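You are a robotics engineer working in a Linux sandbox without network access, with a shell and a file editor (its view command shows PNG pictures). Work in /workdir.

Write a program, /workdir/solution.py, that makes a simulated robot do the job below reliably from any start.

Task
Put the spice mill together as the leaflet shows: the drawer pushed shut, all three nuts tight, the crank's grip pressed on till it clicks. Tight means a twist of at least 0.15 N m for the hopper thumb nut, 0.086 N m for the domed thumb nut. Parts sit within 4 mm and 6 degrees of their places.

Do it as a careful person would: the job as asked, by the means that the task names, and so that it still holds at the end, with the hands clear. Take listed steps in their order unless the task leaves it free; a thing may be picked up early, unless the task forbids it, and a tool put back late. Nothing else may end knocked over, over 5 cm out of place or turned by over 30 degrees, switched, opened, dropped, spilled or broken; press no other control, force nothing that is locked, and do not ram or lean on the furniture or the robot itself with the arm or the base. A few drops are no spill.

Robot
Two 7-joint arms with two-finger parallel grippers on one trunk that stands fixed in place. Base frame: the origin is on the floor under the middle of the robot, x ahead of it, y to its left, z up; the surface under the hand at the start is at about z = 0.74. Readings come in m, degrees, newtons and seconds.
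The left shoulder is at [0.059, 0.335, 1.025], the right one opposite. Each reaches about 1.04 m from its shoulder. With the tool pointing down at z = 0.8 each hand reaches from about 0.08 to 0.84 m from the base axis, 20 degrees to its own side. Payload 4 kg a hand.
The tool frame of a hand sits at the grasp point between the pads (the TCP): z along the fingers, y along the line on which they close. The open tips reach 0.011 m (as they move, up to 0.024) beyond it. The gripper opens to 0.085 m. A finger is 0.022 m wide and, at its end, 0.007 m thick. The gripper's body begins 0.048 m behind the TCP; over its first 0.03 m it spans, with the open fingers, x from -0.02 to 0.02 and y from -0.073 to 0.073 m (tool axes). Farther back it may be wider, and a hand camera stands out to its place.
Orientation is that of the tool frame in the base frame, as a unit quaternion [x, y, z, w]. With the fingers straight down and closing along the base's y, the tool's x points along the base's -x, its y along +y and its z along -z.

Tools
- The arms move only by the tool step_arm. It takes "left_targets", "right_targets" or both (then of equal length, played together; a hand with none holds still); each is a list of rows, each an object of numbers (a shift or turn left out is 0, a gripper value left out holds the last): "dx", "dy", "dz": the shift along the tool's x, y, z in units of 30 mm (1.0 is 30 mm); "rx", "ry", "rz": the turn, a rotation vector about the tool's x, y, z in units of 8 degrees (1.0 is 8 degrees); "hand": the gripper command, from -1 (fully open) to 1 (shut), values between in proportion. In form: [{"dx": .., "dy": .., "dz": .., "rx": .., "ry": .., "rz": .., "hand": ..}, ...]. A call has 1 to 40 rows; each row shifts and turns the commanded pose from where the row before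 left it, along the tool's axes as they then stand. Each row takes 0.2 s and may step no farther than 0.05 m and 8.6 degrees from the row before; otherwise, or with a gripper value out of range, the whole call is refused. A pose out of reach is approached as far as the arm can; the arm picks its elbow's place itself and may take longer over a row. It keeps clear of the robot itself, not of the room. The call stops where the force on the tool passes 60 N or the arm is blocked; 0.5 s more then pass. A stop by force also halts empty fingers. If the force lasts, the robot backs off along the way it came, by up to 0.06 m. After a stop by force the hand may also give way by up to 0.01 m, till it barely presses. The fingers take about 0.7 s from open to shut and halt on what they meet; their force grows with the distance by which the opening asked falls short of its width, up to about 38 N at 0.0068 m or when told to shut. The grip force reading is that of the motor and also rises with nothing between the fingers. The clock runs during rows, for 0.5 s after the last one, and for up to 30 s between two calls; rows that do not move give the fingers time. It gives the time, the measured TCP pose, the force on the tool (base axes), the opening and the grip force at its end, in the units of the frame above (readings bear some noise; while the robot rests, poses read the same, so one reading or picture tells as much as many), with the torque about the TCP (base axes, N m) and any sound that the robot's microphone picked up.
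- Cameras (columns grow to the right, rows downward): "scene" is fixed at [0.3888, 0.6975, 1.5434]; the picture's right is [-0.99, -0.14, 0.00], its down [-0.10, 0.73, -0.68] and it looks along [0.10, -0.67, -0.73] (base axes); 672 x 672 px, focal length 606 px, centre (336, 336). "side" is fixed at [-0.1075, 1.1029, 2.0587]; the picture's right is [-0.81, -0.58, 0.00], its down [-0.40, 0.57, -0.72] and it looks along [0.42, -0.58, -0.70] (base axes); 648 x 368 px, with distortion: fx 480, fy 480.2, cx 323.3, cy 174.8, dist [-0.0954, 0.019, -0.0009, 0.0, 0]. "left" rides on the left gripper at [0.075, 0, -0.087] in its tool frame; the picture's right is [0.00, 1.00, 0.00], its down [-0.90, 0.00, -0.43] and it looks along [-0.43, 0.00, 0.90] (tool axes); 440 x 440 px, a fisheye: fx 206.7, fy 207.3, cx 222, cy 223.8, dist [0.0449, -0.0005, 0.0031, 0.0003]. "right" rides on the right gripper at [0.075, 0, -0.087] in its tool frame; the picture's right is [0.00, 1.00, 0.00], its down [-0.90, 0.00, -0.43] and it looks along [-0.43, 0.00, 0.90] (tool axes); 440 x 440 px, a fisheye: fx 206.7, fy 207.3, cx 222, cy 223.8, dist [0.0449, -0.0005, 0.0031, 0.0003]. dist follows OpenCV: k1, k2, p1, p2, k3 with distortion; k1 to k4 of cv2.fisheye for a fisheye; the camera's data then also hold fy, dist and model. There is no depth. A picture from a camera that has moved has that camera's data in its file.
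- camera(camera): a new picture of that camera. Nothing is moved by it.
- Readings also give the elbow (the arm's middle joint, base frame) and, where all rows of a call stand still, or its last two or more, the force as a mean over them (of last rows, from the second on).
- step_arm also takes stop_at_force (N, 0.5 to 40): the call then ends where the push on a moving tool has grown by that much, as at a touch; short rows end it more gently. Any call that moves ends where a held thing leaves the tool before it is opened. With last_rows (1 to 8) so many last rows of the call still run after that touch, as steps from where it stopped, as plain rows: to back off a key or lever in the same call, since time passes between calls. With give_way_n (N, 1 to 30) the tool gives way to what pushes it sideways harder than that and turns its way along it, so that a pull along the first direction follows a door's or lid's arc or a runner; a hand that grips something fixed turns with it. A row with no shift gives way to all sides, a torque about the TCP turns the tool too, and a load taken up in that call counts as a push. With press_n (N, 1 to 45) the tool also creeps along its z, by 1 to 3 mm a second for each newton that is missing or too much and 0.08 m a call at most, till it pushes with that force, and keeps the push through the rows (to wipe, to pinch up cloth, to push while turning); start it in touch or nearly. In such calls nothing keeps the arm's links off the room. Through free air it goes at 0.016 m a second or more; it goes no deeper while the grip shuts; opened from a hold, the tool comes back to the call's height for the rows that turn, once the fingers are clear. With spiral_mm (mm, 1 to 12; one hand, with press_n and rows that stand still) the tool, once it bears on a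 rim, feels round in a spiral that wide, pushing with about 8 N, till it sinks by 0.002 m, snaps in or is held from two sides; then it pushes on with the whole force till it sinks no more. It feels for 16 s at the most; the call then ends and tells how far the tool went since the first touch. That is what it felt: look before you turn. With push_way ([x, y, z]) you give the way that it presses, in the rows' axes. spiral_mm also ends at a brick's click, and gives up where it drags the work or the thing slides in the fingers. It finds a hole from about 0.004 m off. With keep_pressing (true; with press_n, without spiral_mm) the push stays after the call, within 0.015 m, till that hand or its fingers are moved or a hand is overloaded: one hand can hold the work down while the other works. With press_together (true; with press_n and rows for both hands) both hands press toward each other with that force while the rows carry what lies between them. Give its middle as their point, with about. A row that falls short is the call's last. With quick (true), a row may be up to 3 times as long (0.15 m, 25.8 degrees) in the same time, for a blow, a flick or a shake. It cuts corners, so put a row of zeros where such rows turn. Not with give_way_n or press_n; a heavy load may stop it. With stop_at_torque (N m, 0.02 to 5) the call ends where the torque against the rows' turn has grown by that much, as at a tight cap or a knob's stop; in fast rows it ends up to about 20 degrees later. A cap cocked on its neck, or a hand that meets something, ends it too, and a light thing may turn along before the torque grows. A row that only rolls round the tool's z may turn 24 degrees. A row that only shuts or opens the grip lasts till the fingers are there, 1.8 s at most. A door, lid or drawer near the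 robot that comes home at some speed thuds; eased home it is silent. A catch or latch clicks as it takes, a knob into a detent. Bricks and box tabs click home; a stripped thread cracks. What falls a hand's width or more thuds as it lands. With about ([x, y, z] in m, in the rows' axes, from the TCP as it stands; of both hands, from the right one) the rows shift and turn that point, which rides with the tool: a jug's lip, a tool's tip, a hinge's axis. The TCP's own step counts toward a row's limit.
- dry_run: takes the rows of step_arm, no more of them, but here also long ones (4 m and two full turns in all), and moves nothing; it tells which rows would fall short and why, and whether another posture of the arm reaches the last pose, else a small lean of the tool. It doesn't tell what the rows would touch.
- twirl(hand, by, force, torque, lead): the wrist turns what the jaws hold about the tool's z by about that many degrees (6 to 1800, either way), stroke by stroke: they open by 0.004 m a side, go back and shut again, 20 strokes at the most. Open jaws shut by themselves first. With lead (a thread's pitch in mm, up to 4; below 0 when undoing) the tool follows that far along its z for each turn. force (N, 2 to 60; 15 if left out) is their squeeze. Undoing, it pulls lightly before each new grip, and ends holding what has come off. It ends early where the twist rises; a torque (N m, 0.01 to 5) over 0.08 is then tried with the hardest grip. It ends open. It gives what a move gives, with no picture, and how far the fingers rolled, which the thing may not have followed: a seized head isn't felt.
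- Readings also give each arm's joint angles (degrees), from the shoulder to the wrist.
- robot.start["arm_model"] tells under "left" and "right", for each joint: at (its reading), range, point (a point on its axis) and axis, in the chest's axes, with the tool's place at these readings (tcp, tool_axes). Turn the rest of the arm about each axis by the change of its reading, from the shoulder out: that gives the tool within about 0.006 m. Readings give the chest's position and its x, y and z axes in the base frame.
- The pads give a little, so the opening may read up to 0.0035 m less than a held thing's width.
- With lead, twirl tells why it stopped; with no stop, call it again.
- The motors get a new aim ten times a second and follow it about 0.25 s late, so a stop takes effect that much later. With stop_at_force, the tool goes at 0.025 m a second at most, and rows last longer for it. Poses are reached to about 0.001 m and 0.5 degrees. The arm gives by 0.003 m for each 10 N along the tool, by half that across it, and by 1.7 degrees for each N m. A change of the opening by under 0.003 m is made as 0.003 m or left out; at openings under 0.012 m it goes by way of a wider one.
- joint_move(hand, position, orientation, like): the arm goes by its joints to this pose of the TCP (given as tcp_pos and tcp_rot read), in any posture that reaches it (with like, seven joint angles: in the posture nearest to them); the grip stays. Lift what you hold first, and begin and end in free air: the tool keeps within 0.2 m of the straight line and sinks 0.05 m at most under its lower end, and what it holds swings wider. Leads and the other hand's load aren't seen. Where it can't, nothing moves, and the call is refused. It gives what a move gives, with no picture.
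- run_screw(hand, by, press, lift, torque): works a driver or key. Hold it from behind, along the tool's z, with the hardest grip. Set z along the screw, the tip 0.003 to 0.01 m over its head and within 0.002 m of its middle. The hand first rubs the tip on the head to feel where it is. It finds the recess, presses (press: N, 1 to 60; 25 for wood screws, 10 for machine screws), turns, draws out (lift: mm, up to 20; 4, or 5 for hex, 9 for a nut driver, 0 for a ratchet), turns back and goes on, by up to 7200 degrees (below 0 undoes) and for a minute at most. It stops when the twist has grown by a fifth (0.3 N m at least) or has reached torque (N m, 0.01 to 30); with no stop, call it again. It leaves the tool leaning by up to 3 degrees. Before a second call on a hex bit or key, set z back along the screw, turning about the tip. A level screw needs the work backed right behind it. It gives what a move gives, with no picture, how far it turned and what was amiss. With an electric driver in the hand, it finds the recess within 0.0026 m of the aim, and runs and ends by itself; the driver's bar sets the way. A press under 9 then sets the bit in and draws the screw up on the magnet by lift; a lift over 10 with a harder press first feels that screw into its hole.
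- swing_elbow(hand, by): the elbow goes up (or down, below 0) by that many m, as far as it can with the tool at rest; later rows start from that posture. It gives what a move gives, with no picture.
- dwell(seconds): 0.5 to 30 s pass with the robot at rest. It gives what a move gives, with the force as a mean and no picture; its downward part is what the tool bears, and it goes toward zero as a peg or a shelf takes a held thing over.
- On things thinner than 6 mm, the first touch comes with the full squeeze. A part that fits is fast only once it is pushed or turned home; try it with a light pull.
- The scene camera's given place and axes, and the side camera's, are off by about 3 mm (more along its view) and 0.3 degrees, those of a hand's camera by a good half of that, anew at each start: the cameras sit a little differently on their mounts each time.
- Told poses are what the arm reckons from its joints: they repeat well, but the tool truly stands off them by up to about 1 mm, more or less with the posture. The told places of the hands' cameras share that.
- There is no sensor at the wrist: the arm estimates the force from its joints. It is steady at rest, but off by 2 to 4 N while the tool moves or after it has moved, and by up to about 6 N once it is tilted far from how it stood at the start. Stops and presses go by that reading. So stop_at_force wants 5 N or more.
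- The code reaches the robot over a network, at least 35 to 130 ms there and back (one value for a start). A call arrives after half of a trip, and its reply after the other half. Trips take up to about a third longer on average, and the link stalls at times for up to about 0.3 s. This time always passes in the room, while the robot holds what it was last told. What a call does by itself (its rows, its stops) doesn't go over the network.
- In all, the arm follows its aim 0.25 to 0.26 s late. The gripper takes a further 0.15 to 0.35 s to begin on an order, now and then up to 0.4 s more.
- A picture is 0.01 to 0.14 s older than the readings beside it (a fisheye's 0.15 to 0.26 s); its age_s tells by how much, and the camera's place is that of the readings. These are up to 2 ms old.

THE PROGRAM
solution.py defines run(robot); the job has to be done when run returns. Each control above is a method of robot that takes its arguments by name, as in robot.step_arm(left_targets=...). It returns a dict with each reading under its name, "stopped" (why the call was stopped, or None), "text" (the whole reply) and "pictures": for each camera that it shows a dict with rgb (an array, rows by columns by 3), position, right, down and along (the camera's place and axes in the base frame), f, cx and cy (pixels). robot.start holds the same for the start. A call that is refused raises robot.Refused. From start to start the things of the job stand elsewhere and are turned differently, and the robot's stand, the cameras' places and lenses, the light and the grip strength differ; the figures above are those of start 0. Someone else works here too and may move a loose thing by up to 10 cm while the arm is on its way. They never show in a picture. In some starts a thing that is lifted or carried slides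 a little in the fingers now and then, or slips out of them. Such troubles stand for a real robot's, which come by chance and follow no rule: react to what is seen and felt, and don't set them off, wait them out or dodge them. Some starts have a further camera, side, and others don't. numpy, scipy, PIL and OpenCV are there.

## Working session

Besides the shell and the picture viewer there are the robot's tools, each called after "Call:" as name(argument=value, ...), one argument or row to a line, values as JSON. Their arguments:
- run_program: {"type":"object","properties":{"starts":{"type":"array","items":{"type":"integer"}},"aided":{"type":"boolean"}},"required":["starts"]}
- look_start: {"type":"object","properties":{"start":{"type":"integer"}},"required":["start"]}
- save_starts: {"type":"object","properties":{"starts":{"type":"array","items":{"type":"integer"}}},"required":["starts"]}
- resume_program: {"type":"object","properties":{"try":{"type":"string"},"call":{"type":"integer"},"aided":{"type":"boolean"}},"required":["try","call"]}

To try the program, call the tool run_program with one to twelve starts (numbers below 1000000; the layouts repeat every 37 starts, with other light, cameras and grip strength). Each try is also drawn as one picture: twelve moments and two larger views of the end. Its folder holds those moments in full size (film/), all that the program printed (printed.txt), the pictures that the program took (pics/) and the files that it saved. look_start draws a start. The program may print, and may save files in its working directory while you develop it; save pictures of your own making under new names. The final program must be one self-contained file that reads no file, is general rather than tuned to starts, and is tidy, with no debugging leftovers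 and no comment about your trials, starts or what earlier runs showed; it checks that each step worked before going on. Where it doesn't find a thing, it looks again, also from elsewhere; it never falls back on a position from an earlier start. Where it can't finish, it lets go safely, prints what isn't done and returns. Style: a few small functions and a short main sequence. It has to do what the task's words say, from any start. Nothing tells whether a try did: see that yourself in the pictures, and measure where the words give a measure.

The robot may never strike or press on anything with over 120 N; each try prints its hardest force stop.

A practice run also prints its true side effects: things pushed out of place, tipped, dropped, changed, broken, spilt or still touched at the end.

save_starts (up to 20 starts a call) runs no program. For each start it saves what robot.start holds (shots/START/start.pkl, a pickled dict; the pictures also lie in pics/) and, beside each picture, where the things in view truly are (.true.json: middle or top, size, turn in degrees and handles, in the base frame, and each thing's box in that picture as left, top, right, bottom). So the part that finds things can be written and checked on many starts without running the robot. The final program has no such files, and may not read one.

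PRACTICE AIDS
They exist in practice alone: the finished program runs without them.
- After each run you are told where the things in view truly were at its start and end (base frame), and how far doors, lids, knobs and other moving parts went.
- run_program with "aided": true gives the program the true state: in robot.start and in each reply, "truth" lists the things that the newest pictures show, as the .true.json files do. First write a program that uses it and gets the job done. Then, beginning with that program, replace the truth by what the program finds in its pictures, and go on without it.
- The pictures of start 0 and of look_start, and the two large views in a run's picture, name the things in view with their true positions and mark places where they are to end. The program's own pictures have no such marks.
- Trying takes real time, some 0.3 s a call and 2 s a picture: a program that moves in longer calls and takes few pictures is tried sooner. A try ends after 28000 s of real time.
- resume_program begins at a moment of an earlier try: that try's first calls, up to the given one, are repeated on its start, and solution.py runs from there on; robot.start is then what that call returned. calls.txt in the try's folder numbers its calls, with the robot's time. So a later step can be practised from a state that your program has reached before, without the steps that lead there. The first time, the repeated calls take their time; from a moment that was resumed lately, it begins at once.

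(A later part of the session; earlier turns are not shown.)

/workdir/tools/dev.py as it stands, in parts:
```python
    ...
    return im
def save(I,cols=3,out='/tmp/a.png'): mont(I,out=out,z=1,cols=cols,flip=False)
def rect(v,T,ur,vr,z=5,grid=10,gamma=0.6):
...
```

View /workdir/runs/055_start299/film.png

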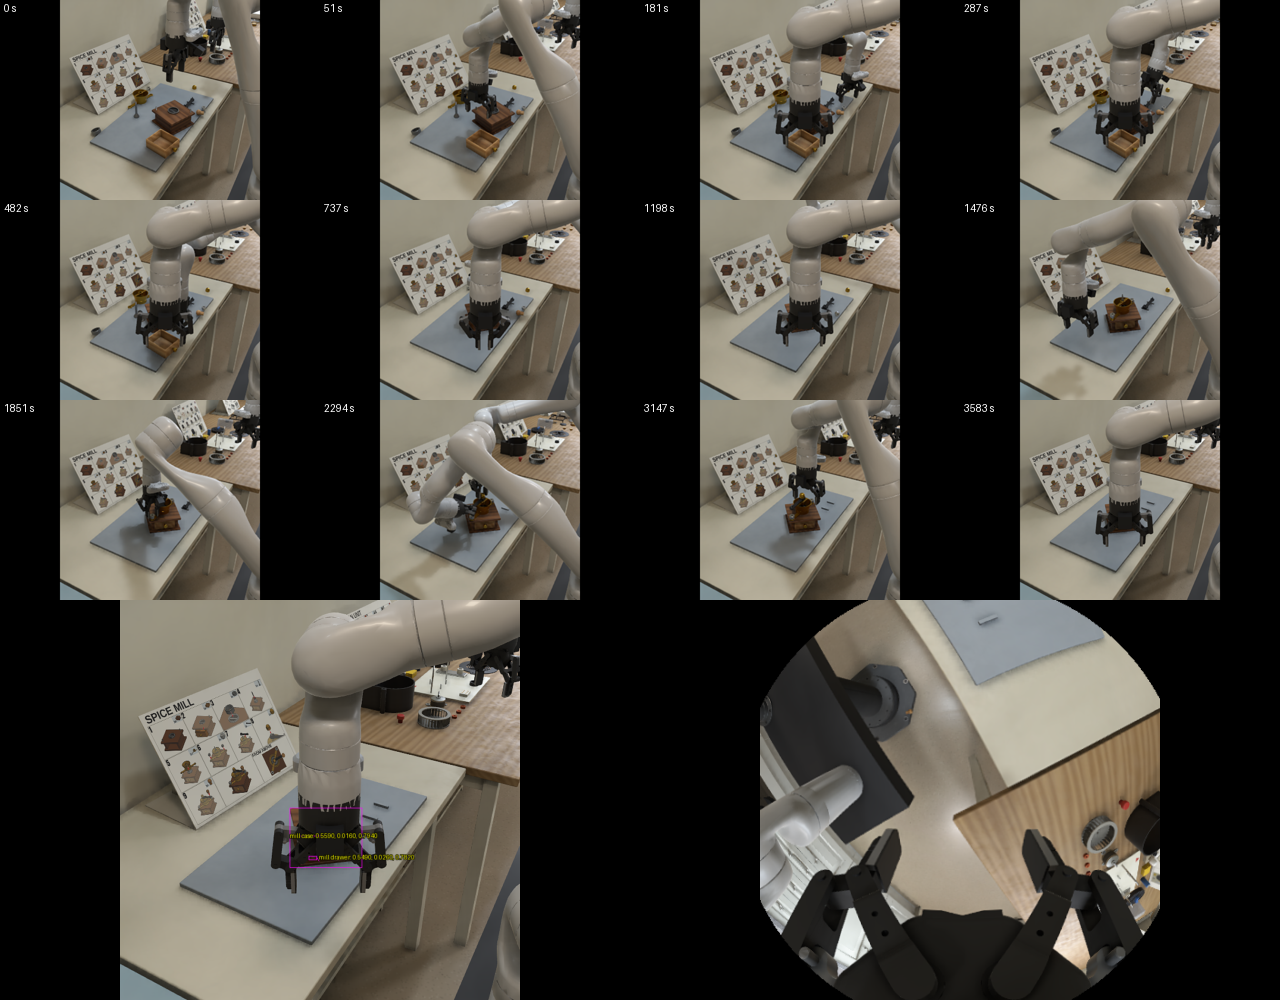

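View /workdir/runs/055_start320/film.png

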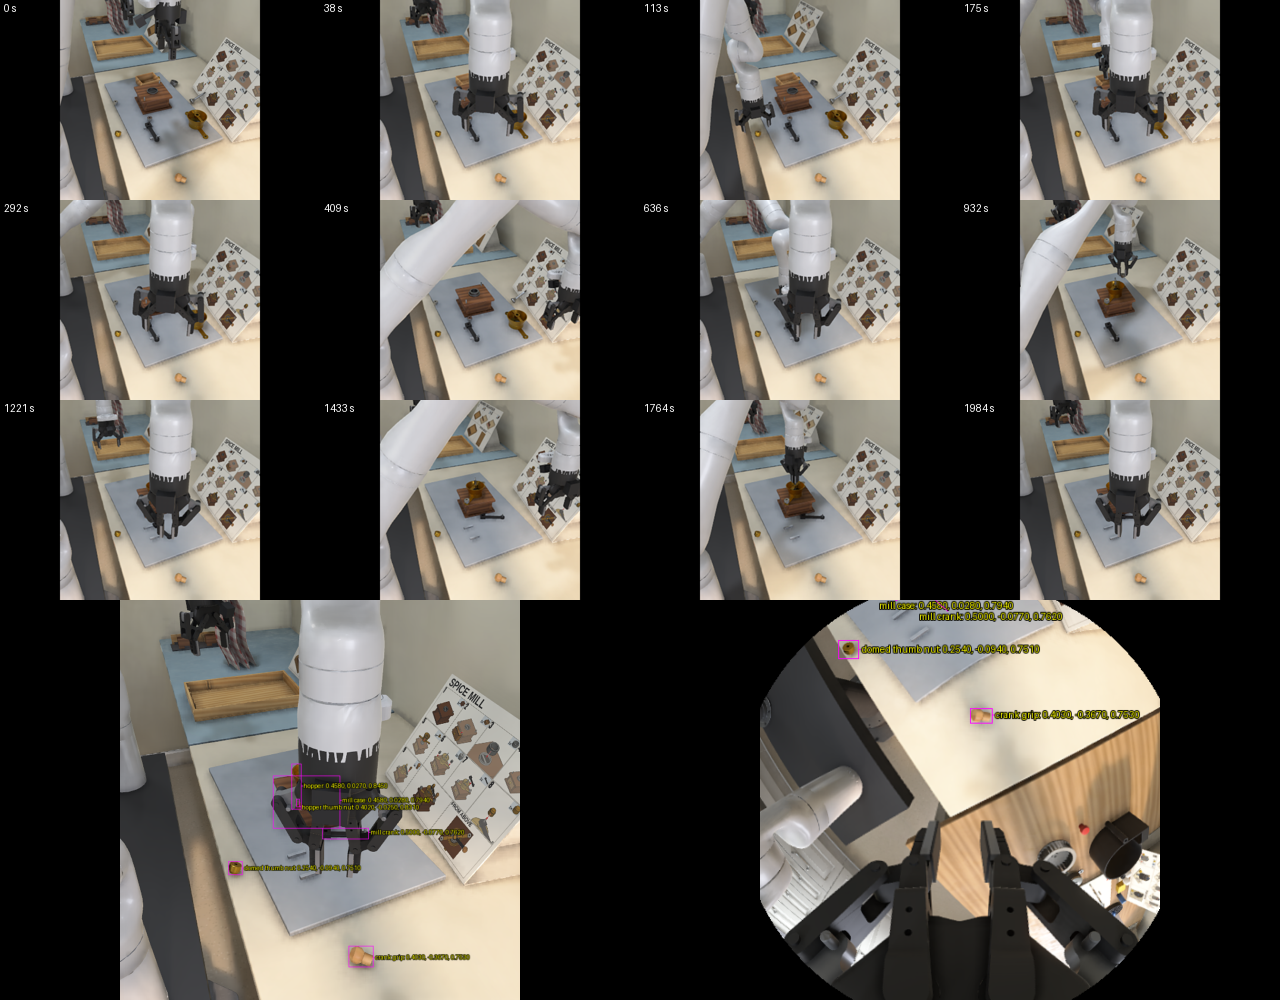

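```bash
cd /workdir; cmp solution.py runs/055_start332/solution.py && echo "solution.py is the file that ran"; python3 - <<'E'
import cv2,numpy as np
S=[304,317,322,323,324,325,326,327,331,332]
I=[]
for s in S:
    import glob
    im=cv2.imread(sorted(glob.glob(f'runs/055_start{s}/film/11_*'))[0]); h,w=im.shape[:2]
    im=cv2.resize(im[h//8:h*7//8,w//8:w*7//8],(380,380),interpolation=cv2.INTER_AREA); cv2.putText(im,str(s),(5,20),0,.7,(0,0,255),2); I.append(im)
cv2.imwrite('/tmp/a.png',np.vstack([np.hstack(I[:5]),np.hstack(I[5:])]))
E
```

```text
solution.py is the file that ran
```

View /tmp/a.png

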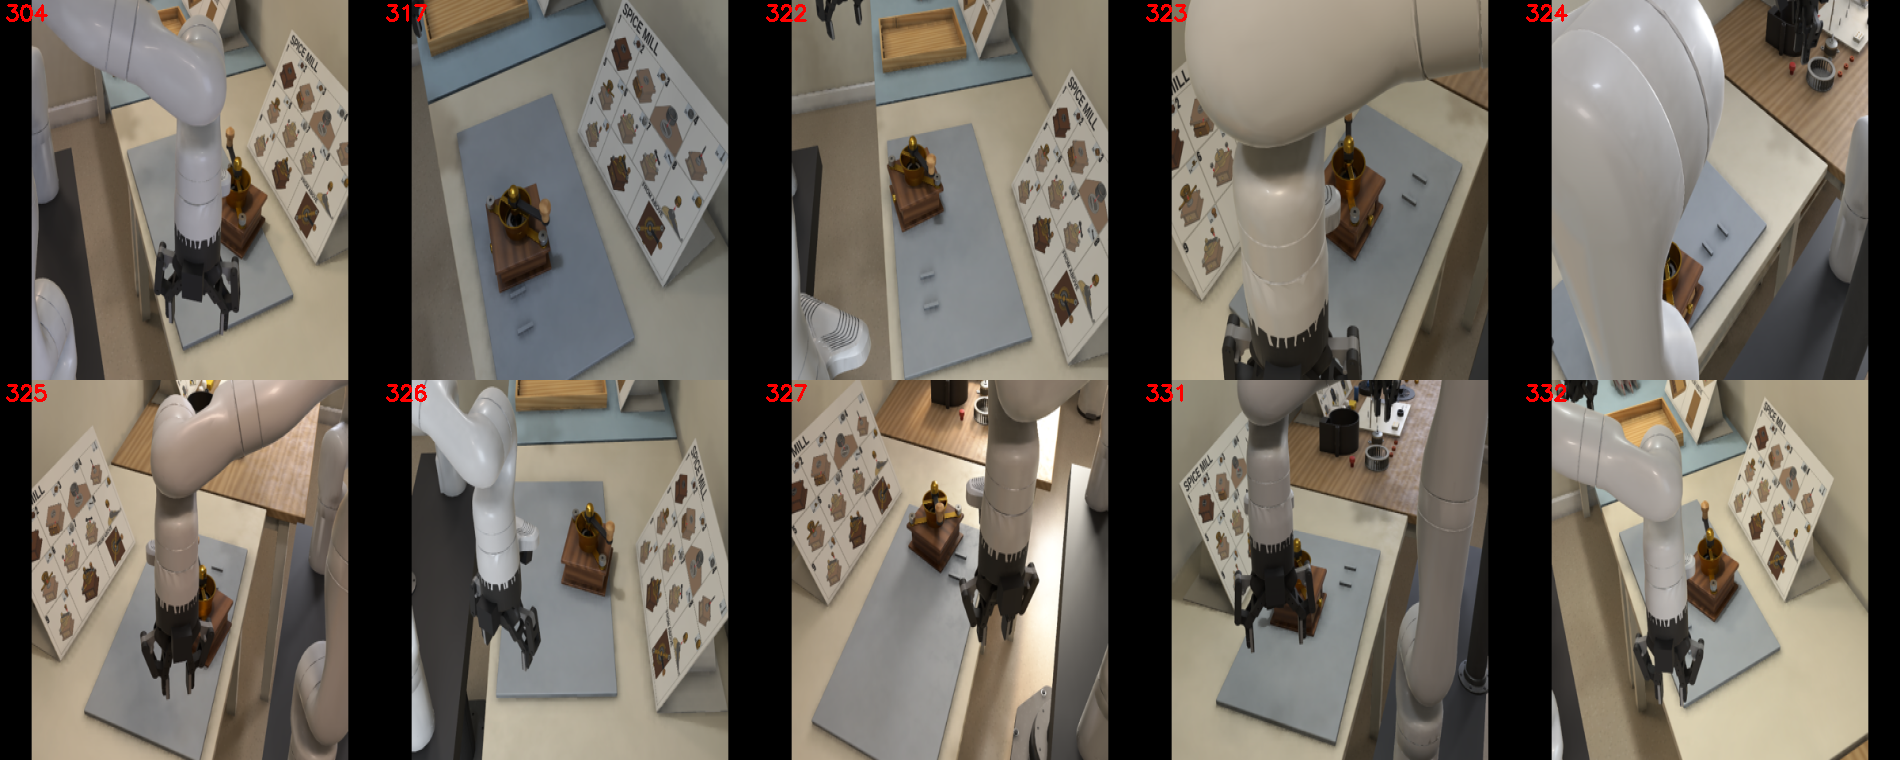

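```bash
cd /workdir; python3 - <<'E'
import cv2,numpy as np,glob,os
I=[]
for f in sorted(glob.glob('runs/055_start299/film/*.png'))[:8]:
    im=cv2.imread(f); h,w=im.shape[:2]
    im=cv2.resize(im[int(h*.35):int(h*.8),int(w*.5):int(w*.88)],(400,380),interpolation=cv2.INTER_CUBIC); cv2.putText(im,os.path.basename(f),(5,20),0,.6,(0,0,255),2); I.append(im)
cv2.imwrite('/tmp/a.png',np.vstack([np.hstack(I[:4]),np.hstack(I[4:])]))
E
cat runs/055_start3*/printed.txt runs/055_start299/printed.txt | grep Trouble | sort | uniq -c | sort -rn; grep -l slipped runs/055_*/printed.txt | wc -l; grep -nE "#" solution.py | grep -v -- "-----" | cut -c1-150
```

```text
      8 Trouble: there is no way to take hold of the crank
      8 Trouble: the grip was not found
      3 Trouble: the second nut slipped out of the fingers
      2 Trouble: there is no way to take hold of the grip
      2 Trouble: the grip is not where it was
      2 Trouble: the crank slipped out of the fingers
      1 Trouble: the spindle slipped out of the fingers
      1 Trouble: the second nut is not on its seat
      1 Trouble: the ring is not where it was
      1 Trouble: the hopper slipped out of the fingers
      1 Trouble: the hopper is not where it was
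      1 Trouble: the domed nut slipped out of the fingers
      1 Trouble: the case slipped out of the fingers
      1 Trouble: the case is not where it was
5
287:# A tint is the log of red / green and of green / blue.
310:    pose: np.ndarray  # of the hand, in the frame of the thing
311:    width: float  # between the fingers
312:    length: float  # of the line along which the pads touch the thing
322:    radius: float = 0  # of its body
323:    period: int = 0  # it looks the same when turned by this angle; 0 for a round thing
324:    tilts: tuple = (0,)  # at which it can lie
325:    width: float = 0  # between the fingers
326:    tips: float = 0  # the height of the fingertips when it is held from above
327:    band: tuple = ()  # the heights between which the fingers can hold it from the side
328:    seats: list = ()  # the poses in the case to which it may be brought
329:    entry: float = 0  # how far over its seat it meets what guides it there
330:    handles: tuple = (np.eye(4),)  # where it is held across the y axis; the first suits its mounting
331:    falls: tuple = ()  # further tilts and spins at which it can lie after a fall
332:    topples: tuple = ()  # tilts and spins from which it topples onto its foot
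334:    pose: np.ndarray = None  # None while it is not known where it is
335:    seat: np.ndarray = None  # its pose in the case, once it is mounted
336:    turned: float = 0  # how far it has been screwed on
423:BOARD.skin = np.concatenate([BOARD.edges[:, 0], BOARD.skin[BOARD.skin[:, 2] > 13]])  # only its rim and rails hinder
755:        time.sleep(0.4)  # a picture is older than its readings, so the hand has to be at rest for a moment
866:        self.sounds = ""  # what the microphone has picked up
870:        self.asides = itertools.cycle((0, 25, -25))  # how far the spots of each look round are shifted
871:        self.site = None  # the pose for the case while room has to be kept for it and for the drawer
942:PLAIN = 0.6  # a match with this much credit leaves no doubt
1194:    propped = thing.period and not is_level(thing.pose)  # then another part may lie hidden under it
1482:# Small offsets, spiralling outward, at which a load is tried on its seat.
1624:        height = sink(arm, seat, not on_crank)  # a spiral would only turn the crank under the grip
```

View /tmp/a.png

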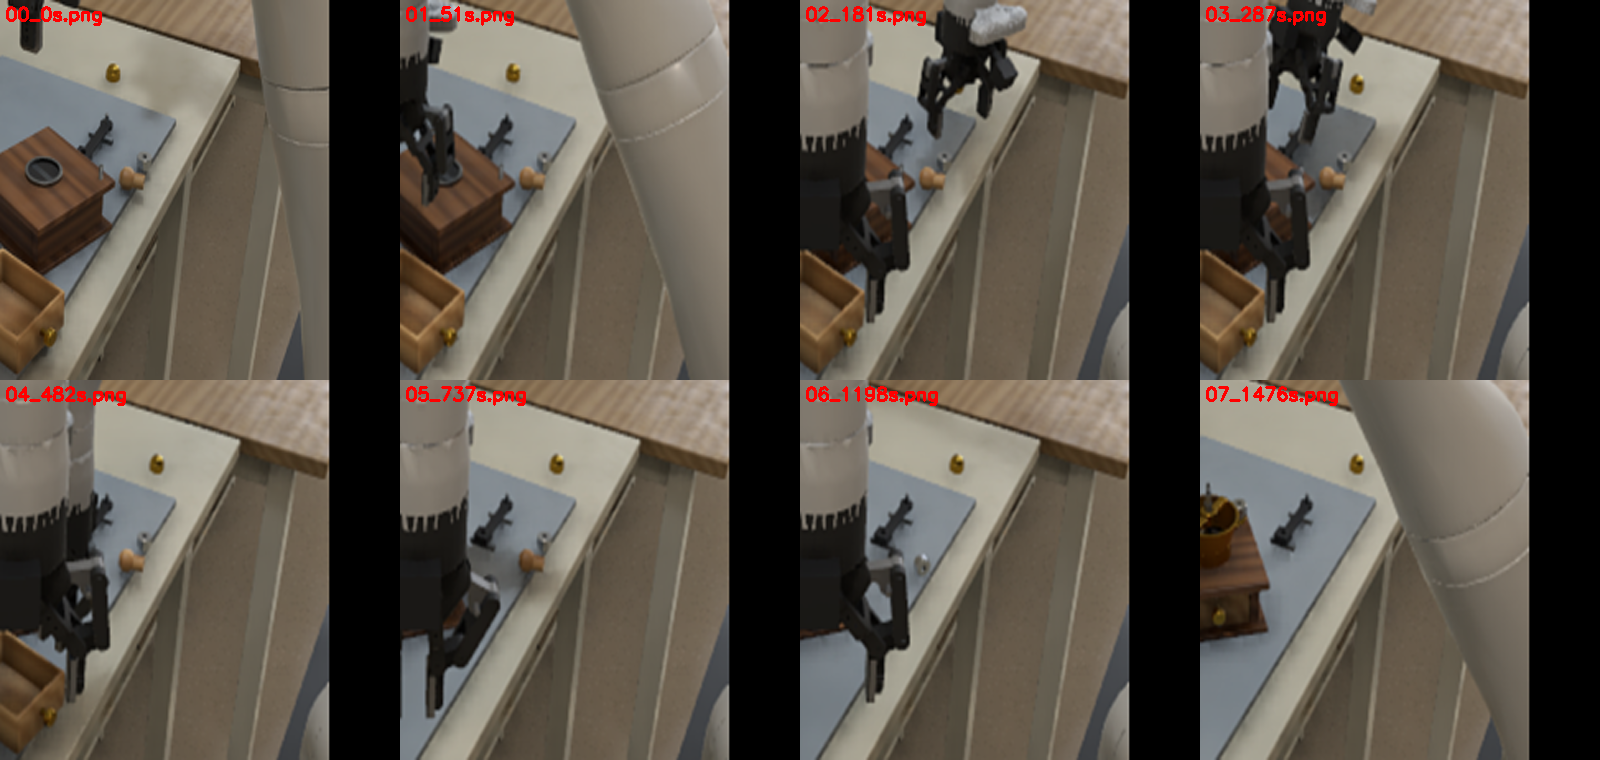

